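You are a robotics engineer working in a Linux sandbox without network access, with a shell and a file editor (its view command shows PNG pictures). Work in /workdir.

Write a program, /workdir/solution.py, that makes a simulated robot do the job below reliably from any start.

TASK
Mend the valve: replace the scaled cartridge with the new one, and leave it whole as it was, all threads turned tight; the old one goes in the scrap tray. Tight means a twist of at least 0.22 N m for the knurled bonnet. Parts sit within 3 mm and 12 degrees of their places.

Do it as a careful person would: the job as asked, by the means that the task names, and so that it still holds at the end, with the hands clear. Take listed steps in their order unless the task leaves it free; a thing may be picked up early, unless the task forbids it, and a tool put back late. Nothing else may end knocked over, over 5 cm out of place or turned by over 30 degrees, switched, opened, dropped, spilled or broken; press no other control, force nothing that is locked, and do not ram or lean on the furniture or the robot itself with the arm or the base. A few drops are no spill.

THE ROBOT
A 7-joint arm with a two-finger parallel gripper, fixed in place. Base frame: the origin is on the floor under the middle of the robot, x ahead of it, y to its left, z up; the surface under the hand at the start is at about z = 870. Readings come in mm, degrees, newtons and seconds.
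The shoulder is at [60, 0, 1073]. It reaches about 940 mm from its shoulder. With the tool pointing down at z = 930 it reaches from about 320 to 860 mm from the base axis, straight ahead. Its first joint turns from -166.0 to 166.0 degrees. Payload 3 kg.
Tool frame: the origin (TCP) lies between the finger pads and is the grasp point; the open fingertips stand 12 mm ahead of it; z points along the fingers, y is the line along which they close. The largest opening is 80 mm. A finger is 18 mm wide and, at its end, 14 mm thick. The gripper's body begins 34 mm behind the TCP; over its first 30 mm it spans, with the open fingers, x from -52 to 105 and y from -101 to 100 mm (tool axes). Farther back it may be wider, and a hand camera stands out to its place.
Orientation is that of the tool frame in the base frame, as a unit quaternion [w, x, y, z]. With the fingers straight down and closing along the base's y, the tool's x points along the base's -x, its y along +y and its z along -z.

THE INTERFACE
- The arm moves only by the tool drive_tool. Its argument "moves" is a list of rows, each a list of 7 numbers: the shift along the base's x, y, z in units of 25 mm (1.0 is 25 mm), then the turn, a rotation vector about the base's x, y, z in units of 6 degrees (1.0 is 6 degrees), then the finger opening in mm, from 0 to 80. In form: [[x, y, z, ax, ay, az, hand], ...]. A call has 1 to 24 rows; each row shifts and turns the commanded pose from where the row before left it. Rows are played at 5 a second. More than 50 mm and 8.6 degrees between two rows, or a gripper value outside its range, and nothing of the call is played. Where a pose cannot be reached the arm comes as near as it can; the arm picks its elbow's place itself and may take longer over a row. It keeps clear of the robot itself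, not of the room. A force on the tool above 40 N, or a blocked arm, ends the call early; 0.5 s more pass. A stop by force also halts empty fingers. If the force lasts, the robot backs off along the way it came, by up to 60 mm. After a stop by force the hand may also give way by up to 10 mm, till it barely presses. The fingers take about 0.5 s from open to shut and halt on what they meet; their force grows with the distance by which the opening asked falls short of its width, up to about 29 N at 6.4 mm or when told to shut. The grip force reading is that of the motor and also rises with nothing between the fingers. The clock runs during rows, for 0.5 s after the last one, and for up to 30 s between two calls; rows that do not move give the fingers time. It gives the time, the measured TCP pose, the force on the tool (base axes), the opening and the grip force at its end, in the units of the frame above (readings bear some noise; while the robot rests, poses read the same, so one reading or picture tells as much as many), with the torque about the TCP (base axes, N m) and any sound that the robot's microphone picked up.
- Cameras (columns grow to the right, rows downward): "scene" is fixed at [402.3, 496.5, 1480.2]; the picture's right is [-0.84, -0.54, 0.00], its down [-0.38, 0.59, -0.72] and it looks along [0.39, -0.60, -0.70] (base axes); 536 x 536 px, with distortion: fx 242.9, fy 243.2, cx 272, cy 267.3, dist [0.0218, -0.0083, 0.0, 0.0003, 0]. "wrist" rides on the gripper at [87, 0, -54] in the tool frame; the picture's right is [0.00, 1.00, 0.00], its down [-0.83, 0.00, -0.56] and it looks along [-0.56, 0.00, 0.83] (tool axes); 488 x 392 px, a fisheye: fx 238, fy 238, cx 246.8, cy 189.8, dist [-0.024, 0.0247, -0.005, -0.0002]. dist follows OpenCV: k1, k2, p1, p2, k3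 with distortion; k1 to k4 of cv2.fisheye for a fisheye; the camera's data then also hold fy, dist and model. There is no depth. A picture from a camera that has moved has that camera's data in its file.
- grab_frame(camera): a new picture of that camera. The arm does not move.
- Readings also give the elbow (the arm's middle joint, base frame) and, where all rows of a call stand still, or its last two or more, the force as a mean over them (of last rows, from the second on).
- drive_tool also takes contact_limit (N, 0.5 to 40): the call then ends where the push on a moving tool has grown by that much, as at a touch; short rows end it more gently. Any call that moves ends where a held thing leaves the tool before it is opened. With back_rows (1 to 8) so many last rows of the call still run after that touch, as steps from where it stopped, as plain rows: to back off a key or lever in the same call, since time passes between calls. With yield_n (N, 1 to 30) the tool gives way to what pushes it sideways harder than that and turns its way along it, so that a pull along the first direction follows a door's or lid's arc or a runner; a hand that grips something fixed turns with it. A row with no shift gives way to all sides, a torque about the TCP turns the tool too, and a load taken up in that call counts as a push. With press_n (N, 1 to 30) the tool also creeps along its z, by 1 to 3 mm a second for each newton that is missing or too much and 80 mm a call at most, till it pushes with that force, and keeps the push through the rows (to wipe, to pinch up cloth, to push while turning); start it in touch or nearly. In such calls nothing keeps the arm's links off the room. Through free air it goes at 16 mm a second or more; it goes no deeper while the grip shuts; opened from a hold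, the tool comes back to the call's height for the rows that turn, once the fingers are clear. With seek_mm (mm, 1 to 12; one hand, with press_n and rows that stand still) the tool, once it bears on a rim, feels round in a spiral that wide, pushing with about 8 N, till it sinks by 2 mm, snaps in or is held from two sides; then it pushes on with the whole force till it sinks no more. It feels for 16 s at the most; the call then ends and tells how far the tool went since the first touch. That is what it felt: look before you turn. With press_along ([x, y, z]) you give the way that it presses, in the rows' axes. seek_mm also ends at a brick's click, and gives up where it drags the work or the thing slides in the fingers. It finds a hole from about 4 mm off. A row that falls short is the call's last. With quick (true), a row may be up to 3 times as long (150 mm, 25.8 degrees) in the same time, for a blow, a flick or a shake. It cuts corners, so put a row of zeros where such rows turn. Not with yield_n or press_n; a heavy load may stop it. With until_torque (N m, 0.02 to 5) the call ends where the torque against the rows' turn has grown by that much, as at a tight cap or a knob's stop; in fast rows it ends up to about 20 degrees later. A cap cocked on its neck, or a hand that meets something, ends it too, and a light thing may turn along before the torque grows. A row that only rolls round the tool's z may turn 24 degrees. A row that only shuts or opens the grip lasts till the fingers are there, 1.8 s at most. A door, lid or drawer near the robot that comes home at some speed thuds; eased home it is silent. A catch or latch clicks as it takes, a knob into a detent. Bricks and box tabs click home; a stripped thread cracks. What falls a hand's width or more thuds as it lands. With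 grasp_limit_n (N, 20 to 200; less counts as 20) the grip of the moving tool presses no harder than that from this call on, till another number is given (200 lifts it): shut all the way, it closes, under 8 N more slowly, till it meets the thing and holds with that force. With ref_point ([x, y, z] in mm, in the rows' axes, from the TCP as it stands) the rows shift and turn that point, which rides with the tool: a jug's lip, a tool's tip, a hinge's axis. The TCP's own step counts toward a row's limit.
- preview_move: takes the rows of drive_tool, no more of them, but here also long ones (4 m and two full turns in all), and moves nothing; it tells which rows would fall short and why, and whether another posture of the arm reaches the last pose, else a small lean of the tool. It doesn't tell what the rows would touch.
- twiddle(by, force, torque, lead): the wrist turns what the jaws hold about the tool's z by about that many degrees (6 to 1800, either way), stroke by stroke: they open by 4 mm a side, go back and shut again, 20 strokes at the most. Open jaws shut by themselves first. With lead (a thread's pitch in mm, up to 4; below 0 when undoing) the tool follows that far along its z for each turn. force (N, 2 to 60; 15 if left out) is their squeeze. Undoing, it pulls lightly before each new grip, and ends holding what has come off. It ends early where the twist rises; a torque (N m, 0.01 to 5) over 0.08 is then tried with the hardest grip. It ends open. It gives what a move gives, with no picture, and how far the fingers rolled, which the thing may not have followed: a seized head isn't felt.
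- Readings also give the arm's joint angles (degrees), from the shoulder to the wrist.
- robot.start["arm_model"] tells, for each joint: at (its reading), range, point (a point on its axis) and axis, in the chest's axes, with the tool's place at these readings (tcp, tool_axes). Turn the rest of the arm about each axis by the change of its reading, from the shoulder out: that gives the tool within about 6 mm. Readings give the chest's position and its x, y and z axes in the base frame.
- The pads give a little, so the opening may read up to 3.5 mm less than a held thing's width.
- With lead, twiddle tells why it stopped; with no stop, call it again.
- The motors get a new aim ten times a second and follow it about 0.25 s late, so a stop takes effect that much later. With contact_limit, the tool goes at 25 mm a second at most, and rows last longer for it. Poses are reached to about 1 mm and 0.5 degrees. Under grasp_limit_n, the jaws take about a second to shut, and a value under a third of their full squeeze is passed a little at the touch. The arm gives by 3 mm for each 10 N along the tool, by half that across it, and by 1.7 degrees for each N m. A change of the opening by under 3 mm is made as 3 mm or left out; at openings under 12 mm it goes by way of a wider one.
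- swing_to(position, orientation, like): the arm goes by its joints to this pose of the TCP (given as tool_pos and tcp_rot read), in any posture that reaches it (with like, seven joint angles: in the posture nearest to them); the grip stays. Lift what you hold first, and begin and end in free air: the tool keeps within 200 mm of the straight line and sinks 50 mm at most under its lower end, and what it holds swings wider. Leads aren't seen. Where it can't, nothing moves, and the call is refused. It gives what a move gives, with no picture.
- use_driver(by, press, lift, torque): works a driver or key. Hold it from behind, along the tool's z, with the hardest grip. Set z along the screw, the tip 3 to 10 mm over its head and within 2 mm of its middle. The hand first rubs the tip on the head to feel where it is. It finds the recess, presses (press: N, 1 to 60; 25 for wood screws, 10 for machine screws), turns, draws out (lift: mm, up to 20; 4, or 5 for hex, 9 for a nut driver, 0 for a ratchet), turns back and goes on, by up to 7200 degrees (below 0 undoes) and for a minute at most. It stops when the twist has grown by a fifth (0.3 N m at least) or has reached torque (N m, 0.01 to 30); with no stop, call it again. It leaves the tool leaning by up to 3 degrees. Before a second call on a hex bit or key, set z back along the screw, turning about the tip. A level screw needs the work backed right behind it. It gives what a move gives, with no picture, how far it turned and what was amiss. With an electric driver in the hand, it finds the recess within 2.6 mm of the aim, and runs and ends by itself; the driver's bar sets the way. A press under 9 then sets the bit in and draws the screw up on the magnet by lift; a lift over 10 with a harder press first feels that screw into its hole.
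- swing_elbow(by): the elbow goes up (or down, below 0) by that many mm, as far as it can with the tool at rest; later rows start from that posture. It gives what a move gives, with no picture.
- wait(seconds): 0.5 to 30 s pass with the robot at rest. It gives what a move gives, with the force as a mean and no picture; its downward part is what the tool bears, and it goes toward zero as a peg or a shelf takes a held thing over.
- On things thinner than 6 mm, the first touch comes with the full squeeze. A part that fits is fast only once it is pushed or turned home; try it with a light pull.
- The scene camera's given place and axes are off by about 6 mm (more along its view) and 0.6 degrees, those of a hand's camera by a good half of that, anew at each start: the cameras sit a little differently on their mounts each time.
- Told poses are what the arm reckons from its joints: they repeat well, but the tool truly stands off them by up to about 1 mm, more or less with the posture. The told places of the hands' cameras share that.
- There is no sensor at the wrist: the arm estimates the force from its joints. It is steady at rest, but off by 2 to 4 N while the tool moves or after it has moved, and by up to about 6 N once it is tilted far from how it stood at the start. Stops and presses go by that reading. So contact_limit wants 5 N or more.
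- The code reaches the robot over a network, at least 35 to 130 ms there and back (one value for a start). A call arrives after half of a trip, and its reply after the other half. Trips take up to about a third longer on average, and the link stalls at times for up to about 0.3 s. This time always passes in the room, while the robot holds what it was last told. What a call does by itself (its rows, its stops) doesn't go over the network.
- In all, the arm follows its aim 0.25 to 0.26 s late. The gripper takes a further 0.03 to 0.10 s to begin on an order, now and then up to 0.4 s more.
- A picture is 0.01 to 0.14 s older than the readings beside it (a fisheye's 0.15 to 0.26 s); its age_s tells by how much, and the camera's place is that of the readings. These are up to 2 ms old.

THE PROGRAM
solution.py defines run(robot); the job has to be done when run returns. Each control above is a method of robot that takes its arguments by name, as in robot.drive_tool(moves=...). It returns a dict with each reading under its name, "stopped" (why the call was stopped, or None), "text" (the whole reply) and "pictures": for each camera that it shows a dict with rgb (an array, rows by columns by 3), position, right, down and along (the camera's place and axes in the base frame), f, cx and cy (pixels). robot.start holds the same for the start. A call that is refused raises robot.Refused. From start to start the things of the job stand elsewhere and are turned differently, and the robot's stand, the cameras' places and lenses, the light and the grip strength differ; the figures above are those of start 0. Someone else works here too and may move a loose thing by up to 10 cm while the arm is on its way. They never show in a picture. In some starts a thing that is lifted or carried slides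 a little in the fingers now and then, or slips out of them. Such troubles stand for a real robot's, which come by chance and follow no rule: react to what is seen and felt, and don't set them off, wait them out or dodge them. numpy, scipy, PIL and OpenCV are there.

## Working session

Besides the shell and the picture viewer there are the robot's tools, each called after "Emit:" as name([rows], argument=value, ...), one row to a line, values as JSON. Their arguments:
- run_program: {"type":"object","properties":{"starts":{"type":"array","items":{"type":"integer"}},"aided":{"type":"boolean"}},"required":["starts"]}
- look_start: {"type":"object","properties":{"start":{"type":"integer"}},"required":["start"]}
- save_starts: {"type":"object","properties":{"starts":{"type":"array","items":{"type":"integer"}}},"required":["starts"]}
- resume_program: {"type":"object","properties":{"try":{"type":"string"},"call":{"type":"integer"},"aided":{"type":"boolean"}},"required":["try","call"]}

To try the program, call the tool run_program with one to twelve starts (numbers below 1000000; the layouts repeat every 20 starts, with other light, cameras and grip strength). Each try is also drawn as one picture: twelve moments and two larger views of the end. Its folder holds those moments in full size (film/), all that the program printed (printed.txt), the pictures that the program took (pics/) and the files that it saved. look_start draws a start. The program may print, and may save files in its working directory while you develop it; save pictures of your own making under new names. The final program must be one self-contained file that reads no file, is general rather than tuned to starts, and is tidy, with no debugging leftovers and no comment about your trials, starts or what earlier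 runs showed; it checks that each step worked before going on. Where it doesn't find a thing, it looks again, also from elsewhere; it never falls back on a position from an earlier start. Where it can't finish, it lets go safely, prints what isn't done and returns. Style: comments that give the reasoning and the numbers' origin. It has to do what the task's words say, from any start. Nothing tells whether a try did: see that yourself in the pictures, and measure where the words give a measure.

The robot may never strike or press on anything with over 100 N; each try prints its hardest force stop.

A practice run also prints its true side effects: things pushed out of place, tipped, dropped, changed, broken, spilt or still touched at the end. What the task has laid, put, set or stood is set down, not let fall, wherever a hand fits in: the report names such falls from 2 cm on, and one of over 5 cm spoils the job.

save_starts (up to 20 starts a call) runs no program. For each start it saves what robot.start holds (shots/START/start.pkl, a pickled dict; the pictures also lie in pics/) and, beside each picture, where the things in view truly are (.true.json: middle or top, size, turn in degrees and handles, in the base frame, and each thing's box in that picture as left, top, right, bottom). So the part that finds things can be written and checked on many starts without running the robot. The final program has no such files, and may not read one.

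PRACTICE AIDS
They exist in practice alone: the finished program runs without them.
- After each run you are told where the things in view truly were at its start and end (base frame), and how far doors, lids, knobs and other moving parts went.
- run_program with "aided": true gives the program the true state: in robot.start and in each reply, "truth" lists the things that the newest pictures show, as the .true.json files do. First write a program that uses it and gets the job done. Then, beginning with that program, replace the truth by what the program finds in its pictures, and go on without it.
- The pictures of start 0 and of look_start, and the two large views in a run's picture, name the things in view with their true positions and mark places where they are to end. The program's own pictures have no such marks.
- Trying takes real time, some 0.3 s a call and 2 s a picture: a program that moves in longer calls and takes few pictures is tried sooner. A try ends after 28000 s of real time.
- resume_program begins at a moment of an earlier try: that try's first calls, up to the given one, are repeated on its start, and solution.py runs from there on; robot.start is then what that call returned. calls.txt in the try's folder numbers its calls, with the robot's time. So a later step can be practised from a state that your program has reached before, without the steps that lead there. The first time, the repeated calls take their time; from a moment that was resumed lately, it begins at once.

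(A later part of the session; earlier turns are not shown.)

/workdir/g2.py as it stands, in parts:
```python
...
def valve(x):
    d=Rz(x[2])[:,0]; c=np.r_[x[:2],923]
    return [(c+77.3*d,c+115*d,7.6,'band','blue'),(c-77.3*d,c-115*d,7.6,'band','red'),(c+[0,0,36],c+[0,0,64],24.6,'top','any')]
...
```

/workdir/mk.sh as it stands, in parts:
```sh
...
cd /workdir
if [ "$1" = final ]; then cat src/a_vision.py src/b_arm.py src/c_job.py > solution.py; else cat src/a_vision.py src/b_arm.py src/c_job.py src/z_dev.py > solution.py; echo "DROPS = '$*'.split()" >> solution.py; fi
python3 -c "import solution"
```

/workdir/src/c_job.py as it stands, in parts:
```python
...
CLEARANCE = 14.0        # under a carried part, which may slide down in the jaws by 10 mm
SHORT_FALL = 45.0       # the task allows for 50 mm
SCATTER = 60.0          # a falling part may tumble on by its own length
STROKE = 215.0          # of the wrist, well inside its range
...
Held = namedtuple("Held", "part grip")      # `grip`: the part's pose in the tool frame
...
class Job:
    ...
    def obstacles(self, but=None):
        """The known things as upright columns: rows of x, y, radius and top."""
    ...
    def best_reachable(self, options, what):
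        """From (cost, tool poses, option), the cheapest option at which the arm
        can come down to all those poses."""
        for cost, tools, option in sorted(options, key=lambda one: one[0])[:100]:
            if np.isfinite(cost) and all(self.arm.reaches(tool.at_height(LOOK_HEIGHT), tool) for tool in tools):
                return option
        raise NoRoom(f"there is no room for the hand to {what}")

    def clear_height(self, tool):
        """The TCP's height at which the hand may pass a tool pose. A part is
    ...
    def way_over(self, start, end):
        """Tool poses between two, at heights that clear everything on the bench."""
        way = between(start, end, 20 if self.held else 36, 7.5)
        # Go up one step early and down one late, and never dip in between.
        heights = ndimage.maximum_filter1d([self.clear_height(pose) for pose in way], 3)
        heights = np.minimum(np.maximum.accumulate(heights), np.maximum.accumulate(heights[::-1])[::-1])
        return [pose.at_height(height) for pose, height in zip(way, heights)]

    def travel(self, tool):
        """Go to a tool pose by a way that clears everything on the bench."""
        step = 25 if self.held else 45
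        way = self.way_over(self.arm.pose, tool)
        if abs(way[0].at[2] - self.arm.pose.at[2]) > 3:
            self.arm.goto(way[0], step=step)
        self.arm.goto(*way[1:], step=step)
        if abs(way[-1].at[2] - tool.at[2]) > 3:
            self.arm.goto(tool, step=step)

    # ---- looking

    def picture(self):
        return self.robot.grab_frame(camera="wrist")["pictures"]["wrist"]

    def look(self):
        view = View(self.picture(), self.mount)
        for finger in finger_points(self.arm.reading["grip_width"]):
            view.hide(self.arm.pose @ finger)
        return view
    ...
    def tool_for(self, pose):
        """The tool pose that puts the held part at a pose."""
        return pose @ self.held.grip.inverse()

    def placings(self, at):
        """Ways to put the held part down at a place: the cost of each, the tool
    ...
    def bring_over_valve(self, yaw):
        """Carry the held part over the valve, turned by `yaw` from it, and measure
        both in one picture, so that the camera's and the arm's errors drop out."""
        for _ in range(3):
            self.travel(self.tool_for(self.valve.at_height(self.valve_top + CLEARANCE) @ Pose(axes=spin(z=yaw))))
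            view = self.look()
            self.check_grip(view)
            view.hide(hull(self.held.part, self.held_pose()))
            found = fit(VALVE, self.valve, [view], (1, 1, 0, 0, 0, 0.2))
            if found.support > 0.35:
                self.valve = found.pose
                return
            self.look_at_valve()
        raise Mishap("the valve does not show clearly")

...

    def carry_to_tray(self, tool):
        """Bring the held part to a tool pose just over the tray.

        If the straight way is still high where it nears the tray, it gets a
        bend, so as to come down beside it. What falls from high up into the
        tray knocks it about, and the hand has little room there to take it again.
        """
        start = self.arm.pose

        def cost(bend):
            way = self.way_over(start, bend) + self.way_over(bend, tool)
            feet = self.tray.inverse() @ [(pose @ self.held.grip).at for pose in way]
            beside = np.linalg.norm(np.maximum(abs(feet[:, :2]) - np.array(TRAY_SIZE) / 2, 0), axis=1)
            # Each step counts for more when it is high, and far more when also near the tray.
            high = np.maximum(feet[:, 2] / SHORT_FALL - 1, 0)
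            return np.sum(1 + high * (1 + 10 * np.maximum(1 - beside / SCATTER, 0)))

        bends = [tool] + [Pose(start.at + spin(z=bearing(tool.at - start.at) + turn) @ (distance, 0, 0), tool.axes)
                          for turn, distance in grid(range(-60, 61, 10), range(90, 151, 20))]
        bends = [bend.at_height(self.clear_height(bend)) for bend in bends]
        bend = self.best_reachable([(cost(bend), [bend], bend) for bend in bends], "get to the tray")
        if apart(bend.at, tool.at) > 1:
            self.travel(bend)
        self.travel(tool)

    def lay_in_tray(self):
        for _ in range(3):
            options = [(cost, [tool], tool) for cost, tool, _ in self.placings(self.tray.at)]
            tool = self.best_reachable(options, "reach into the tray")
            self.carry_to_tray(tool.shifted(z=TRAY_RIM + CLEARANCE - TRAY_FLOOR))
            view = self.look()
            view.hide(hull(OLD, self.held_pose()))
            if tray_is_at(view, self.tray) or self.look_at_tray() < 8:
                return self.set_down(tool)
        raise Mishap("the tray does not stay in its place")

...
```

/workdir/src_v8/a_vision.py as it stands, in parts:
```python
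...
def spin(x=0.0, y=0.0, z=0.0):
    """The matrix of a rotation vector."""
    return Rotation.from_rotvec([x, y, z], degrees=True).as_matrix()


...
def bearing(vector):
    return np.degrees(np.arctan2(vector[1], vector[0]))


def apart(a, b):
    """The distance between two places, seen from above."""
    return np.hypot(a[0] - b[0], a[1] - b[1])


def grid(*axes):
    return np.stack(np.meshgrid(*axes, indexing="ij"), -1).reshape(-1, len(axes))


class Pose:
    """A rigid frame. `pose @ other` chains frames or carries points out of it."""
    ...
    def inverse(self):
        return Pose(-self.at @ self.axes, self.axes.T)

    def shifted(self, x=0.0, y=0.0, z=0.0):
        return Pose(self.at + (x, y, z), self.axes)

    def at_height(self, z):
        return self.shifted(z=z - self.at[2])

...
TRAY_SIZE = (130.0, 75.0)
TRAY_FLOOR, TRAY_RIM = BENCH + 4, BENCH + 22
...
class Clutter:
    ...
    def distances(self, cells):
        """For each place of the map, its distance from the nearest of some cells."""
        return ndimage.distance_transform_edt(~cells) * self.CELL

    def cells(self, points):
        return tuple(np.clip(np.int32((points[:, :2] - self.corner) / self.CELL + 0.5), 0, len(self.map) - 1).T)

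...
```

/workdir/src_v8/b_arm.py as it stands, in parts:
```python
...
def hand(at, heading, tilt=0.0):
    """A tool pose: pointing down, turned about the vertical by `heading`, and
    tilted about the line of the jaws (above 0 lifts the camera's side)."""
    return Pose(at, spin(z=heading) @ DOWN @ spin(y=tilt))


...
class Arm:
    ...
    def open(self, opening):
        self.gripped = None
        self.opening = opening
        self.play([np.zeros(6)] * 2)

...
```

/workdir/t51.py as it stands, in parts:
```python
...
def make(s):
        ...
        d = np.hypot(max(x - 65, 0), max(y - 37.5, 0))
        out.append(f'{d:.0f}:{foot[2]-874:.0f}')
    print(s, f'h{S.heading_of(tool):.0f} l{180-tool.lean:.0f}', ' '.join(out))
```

View /tmp/routes.png

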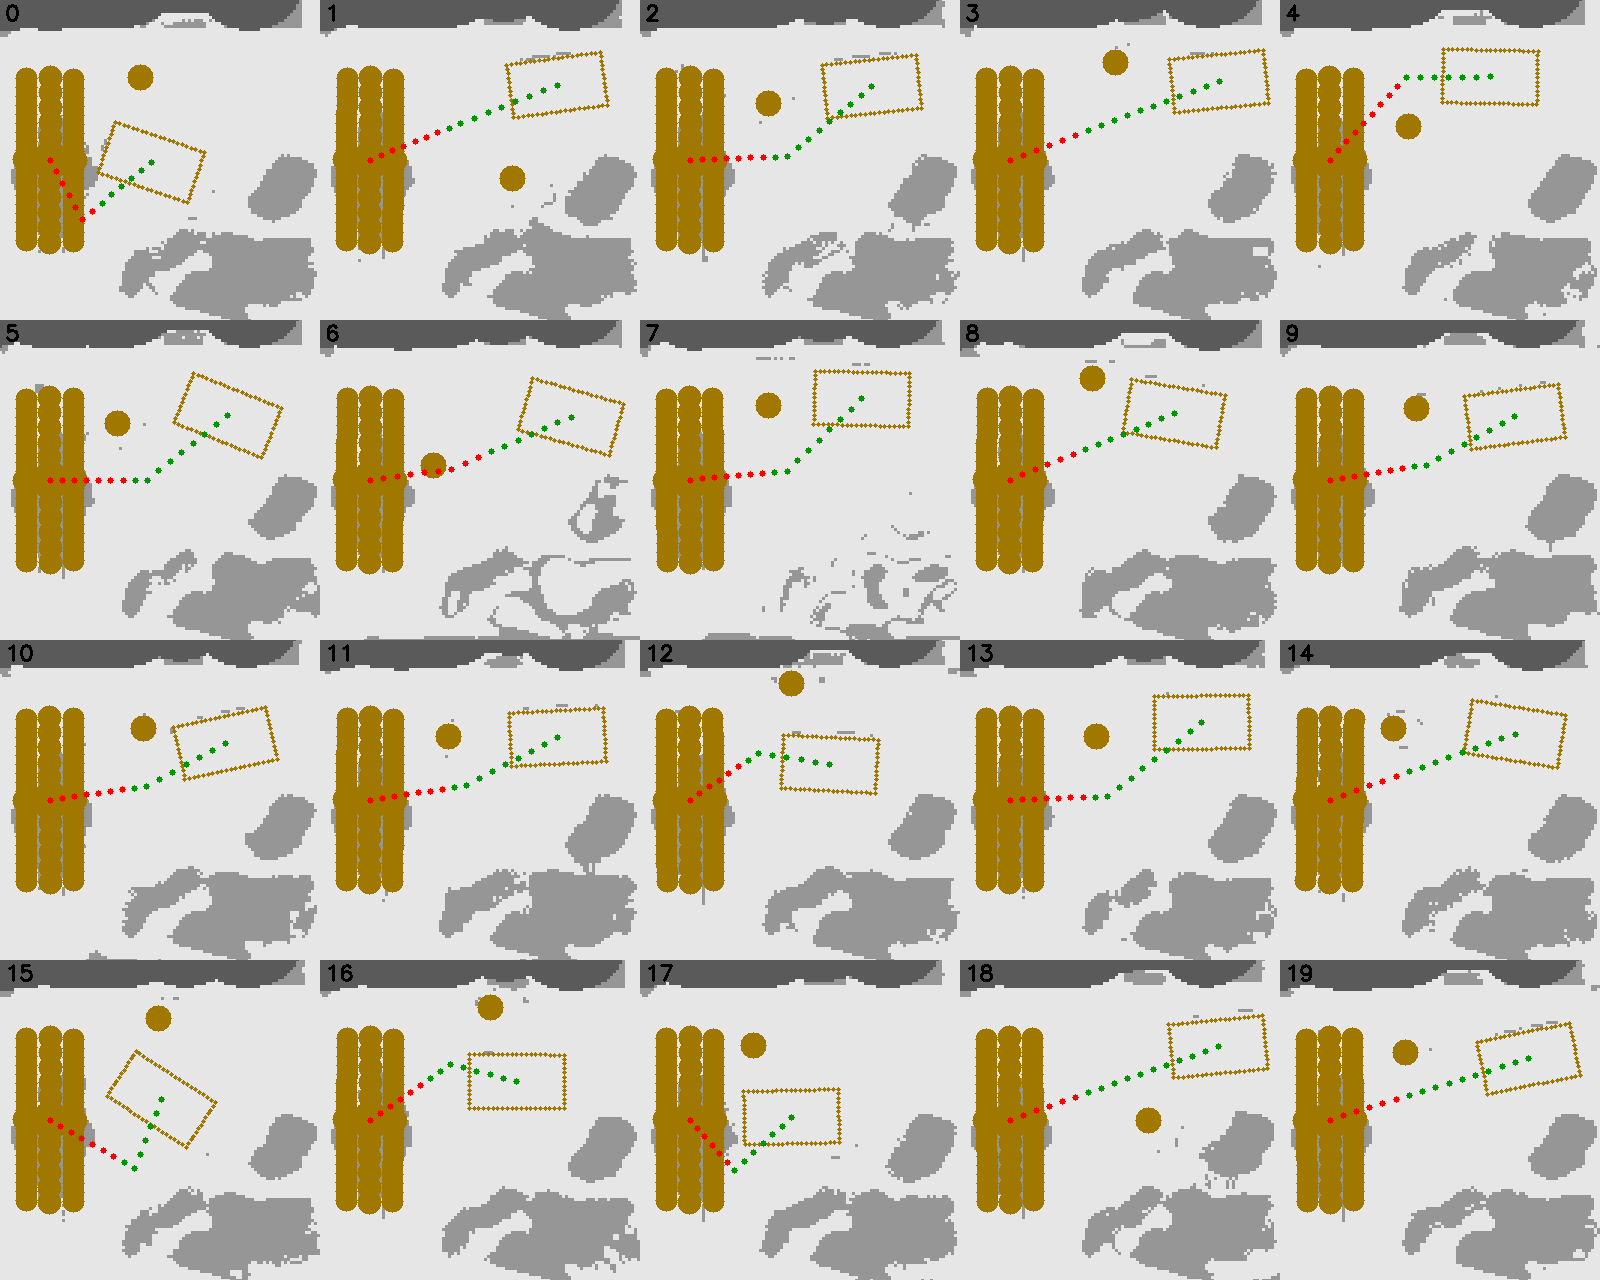

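```bash
cd /workdir && python3 - <<'EOF'
p='src/c_job.py'; s=open(p).read()
old=s[s.index('    def carry_to_tray(self, tool):'):s.index('    def lay_in_tray(self):')]
s=s.replace(old,'')
new='''    def carry(self, tool):
        """Travel with the held part, by a way that is not high near the tray or the
        bench's edge: the hand could hardly get it back from there. It may take one bend."""
        start = self.arm.pose
        # Towards the edge it may roll, and so get twice as far as it tumbles.
        to_edge = self.clutter.distances(self.clutter.floor) / 2

        def cost(bend):
            way = self.way_over(start, bend) + self.way_over(bend, tool)
            feet = np.array([(pose @ self.held.grip).at for pose in way])
            outside = np.maximum(abs(self.tray.inverse() @ feet)[:, :2] - np.array(TRAY_SIZE) / 2, 0)
            off = np.minimum(np.linalg.norm(outside, axis=1), to_edge[self.clutter.cells(feet)])
            # Each step counts for more when it is high, and for far more in those places.
            high = np.maximum((feet[:, 2] - TRAY_FLOOR) / SHORT_FALL - 1, 0)
            return np.sum(1 + high * (1 + 10 * np.maximum(1 - off / TUMBLE, 0)))

        bends = [tool] + [Pose(start.at + spin(z=bearing(tool.at - start.at) + turn) @ (distance, 0, 0), tool.axes)
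                          for turn, distance in grid(range(-60, 61, 10), range(90, 151, 20))]
        bends = [bend.at_height(self.clear_height(bend)) for bend in bends]
        bend = self.best_reachable([(cost(bend), [bend], bend) for bend in bends], f"carry the {self.held.part.name}")
        if apart(bend.at, tool.at) > 1:
            self.travel(bend)
        self.travel(tool)

    # ---- looking
'''
s=s.replace('    # ---- looking\n', new)
s=s.replace('self.carry_to_tray(', 'self.carry(').replace('SCATTER = 60.0          #','TUMBLE = 60.0           #')
s=s.replace('self.travel(self.tool_for(self.valve.at_height(self.valve_top + CLEARANCE)','self.carry(self.tool_for(self.valve.at_height(self.valve_top + CLEARANCE)')
open(p,'w').write(s)
EOF
./mk.sh final; cat > t52.py <<'EOF'
from t51 import *
import time
from scipy.spatial.transform import Rotation
def put(job, t):
    q = Rotation.from_matrix(t.axes).as_quat(); job.arm.reading = dict(tool_pos=t.at, tcp_rot=[q[3], *q[:3]], grip_width=8.3)
ims=[]
for s in range(20):
    job = make(s)
    cost, tool, _ = min(job.placings(job.tray.at), key=lambda o: o[0])
    tool = tool.shifted(z=32)
    im = np.full((221,221,3), 230, np.uint8); im[job.clutter.map] = 150; im[job.clutter.floor]=90
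    im = cv2.resize(im, None, fx=3, fy=3, interpolation=0)
    px = lambda p: (int((p[1]-job.clutter.corner[1])*.75), int((p[0]-job.clutter.corner[0])*.75))
    for x,y,r,_ in job.obstacles(): cv2.circle(im, px((x,y)), int(r*.75), (0,120,160), -1)
    for leg in 'onb':
        if leg == 'n':
            tool = job.arm.pose; put(job, S.hand(job.seen.pop(S.NEW).at + (0,0,63.5), 90)); job.seen[S.OLD] = job.tray
        if leg == 'b':
            job.valve_top = 1003; job.held = S.Held(S.BONNET, S.Pose((0,0,19), S.DOWN)); tool = S.hand(job.valve.at_height(1003+14+19).at, 90); put(job, S.hand(job.seen.pop(S.BONNET).at + (0,0,27), 90))
        ts = []; job.travel = ts.append
        t0=time.time(); job.carry(tool); dt=time.time()-t0
        way = []; a = job.arm.pose
        for t in ts: way += job.way_over(a, t); a = t
        out = []
        for p in way:
            foot = (p @ job.held.grip).at
            x, y, _ = abs(job.tray.inverse() @ foot)
            d = np.hypot(max(x - 65, 0), max(y - 37.5, 0))
            out.append(f'{d:.0f}:{foot[2]-874:.0f}')
            cv2.circle(im, px(foot), 3, ((0,0,255) if foot[2]>925 else (0,150,0)) if leg=='o' else ((255,0,255) if foot[2]>925 else (255,0,0)), -1)
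        if leg != 'o': print(s, leg, f'{dt:.1f}s', len(ts), ' '.join(out))
    ims.append(im[170:460, 210:590].copy()); cv2.putText(ims[-1], str(s), (5,20), 0, .7, (0,0,0), 2)
cv2.imwrite('/tmp/routes.png', np.vstack([np.hstack(ims[i:i+4]) for i in range(0,20,4)]))
EOF
python3 t52.py | cut -c1-150
```

```text
0 n 1.1s 2 65:32 55:32 45:48 40:48 41:80 47:80 57:80 69:80 69:116 68:116 67:116 65:116 64:116
0 b 1.1s 2 203:32 192:32 182:32 172:32 163:90 154:90 146:90 138:90 138:143 123:143 108:143 93:143 78:143 64:143
1 n 1.2s 2 79:32 85:32 94:32 106:32 119:32 133:48 149:48 149:70 154:80 160:116 168:116 177:116 187:116 198:116
1 b 1.1s 2 349:32 338:32 327:32 317:32 306:90 296:90 286:90 276:90 276:143 260:143 245:143 229:143 213:143 198:143
2 n 1.0s 2 74:32 86:48 98:48 110:80 122:116 134:116 147:116 159:116 172:116 172:116 190:116
2 b 1.1s 2 342:201 336:201 331:201 327:32 324:32 323:32 323:32 308:32 293:90 278:90 263:143 248:143 234:143 219:143 204:143 190:143
3 n 1.1s 2 71:32 80:32 90:32 100:32 110:32 120:32 120:32 134:80 149:80 165:116 180:116 195:116 211:116 226:116
3 b 1.1s 2 377:32 367:32 356:32 345:32 335:90 324:90 314:90 304:90 304:143 289:143 273:143 258:143 242:143 226:143
4 n 1.0s 2 52:32 67:32 84:32 101:32 119:48 136:48 154:48 154:48 152:116 152:116 153:116 156:116 160:116 166:116
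4 b 1.1s 2 321:32 310:32 298:32 287:32 275:90 264:90 253:90 242:90 242:143 227:143 211:143 196:143 181:143 166:143
5 n 1.0s 2 73:32 72:32 76:32 83:32 93:32 106:32 106:32 113:80 122:116 132:116 143:116 155:116 167:116 179:116
5 b 1.0s 2 334:201 324:201 313:201 303:70 294:70 285:70 277:70 269:70 269:90 256:90 243:143 230:143 217:143 204:143 192:143 179:143
6 n 1.1s 1 119:80 130:80 141:116 152:116 163:116 173:116 184:116 195:116 206:116
6 b 1.2s 2 359:32 348:32 337:32 326:32 315:90 304:90 294:90 284:90 284:143 268:143 253:143 237:143 222:143 206:143
7 n 1.1s 2 59:32 65:32 72:32 79:48 89:80 100:80 112:80 112:116 128:116 145:116 162:116 179:116
7 b 1.1s 2 333:32 322:32 311:32 299:32 288:90 277:90 266:90 256:90 256:143 240:143 225:143 209:143 194:143 179:143
8 n 1.1s 2 50:32 55:32 61:32 66:48 71:48 77:48 85:80 95:80 95:116 111:116 127:116 144:116 161:116
8 b 1.1s 2 315:181 309:181 303:32 298:32 294:32 291:32 291:32 276:32 262:90 247:90 232:143 218:143 203:143 189:143 175:143 161:143
9 n 1.1s 2 64:32 76:32 87:48 99:48 111:48 122:80 134:116 145:116 157:116 157:116 174:116 191:116
9 b 1.1s 2 340:181 335:181 331:32 328:32 326:32 325:32 325:32 310:32 295:90 280:90 265:143 250:143 235:143 220:143 206:143 191:143
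10 n 1.1s 2 38:32 50:32 62:32 74:32 86:48 99:80 111:80 111:116 128:116 145:116 163:116 180:116
10 b 1.1s 2 327:32 317:32 306:32 296:32 286:90 277:90 267:90 258:90 258:143 242:143 227:143 211:143 195:143 180:143
11 n 1.1s 2 80:32 89:32 99:48 109:48 118:80 128:116 138:116 148:116 160:116 160:116 176:116 192:116
11 b 1.1s 2 342:181 337:181 333:32 330:32 327:32 326:32 326:32 311:32 296:90 281:90 266:143 251:143 236:143 222:143 207:143 192:143
12 n 1.2s 2 67:32 55:32 45:32 37:32 35:32 39:48 47:48 47:48 57:48 68:80 78:116 88:116 98:116 109:116 120:116
12 b 1.1s 2 268:201 258:201 248:32 239:32 231:32 225:32 225:90 212:90 199:143 186:143 173:143 159:143 146:143 133:143 120:143
13 n 1.2s 2 76:32 85:32 93:32 103:48 113:80 125:80 137:80 137:116 153:116 170:116 186:116 202:116
13 b 1.2s 2 355:32 344:32 333:32 322:32 311:90 300:90 290:90 280:90 280:143 264:143 249:143 233:143 218:143 202:143
14 n 1.1s 2 96:48 103:48 111:48 119:80 128:116 139:116 149:116 160:116 172:116 172:116 187:116
14 b 1.1s 2 340:181 334:181 329:32 324:32 321:32 319:32 319:32 304:32 289:90 274:90 259:143 245:143 230:143 216:143 201:143 187:143
15 n 1.2s 2 51:32 37:32 25:32 18:32 21:48 27:48 33:48 39:80 45:80 52:116 59:116 59:116 61:116 68:116 80:116
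15 b 1.1s 2 235:32 223:32 212:32 201:32 189:90 178:90 168:90 157:90 157:143 142:143 126:143 111:143 95:143 80:143
16 n 1.2s 2 61:32 47:32 32:32 18:32 15:32 25:32 25:32 38:48 51:48 65:80 78:116 91:116 104:116 118:116 131:116
16 b 1.1s 2 279:32 268:32 258:32 247:32 237:90 228:90 218:90 209:90 209:143 194:143 178:143 163:143 147:143 131:143
17 n 1.1s 2 60:48 55:48 52:80 53:80 58:80 66:80 76:80 76:116 71:116 70:116 70:116 71:116
17 b 1.2s 2 207:32 197:32 188:32 179:32 171:90 163:90 155:90 147:90 147:143 132:143 117:143 101:143 86:143 71:143
18 n 1.2s 2 63:32 79:32 97:32 114:32 132:32 150:32 169:48 187:48 187:48 190:80 195:116 200:116 207:116 215:116 223:116
18 b 1.1s 2 374:32 363:32 352:32 342:32 331:90 321:90 311:90 302:90 302:143 286:143 270:143 255:143 239:143 223:143
19 n 1.1s 2 95:32 100:32 105:32 110:32 115:32 120:80 125:80 125:80 142:116 159:116 177:116 194:116 211:116
19 b 1.1s 2 358:32 348:32 337:32 327:32 317:90 308:90 298:90 289:90 289:143 273:143 258:143 242:143 227:143 211:143
```

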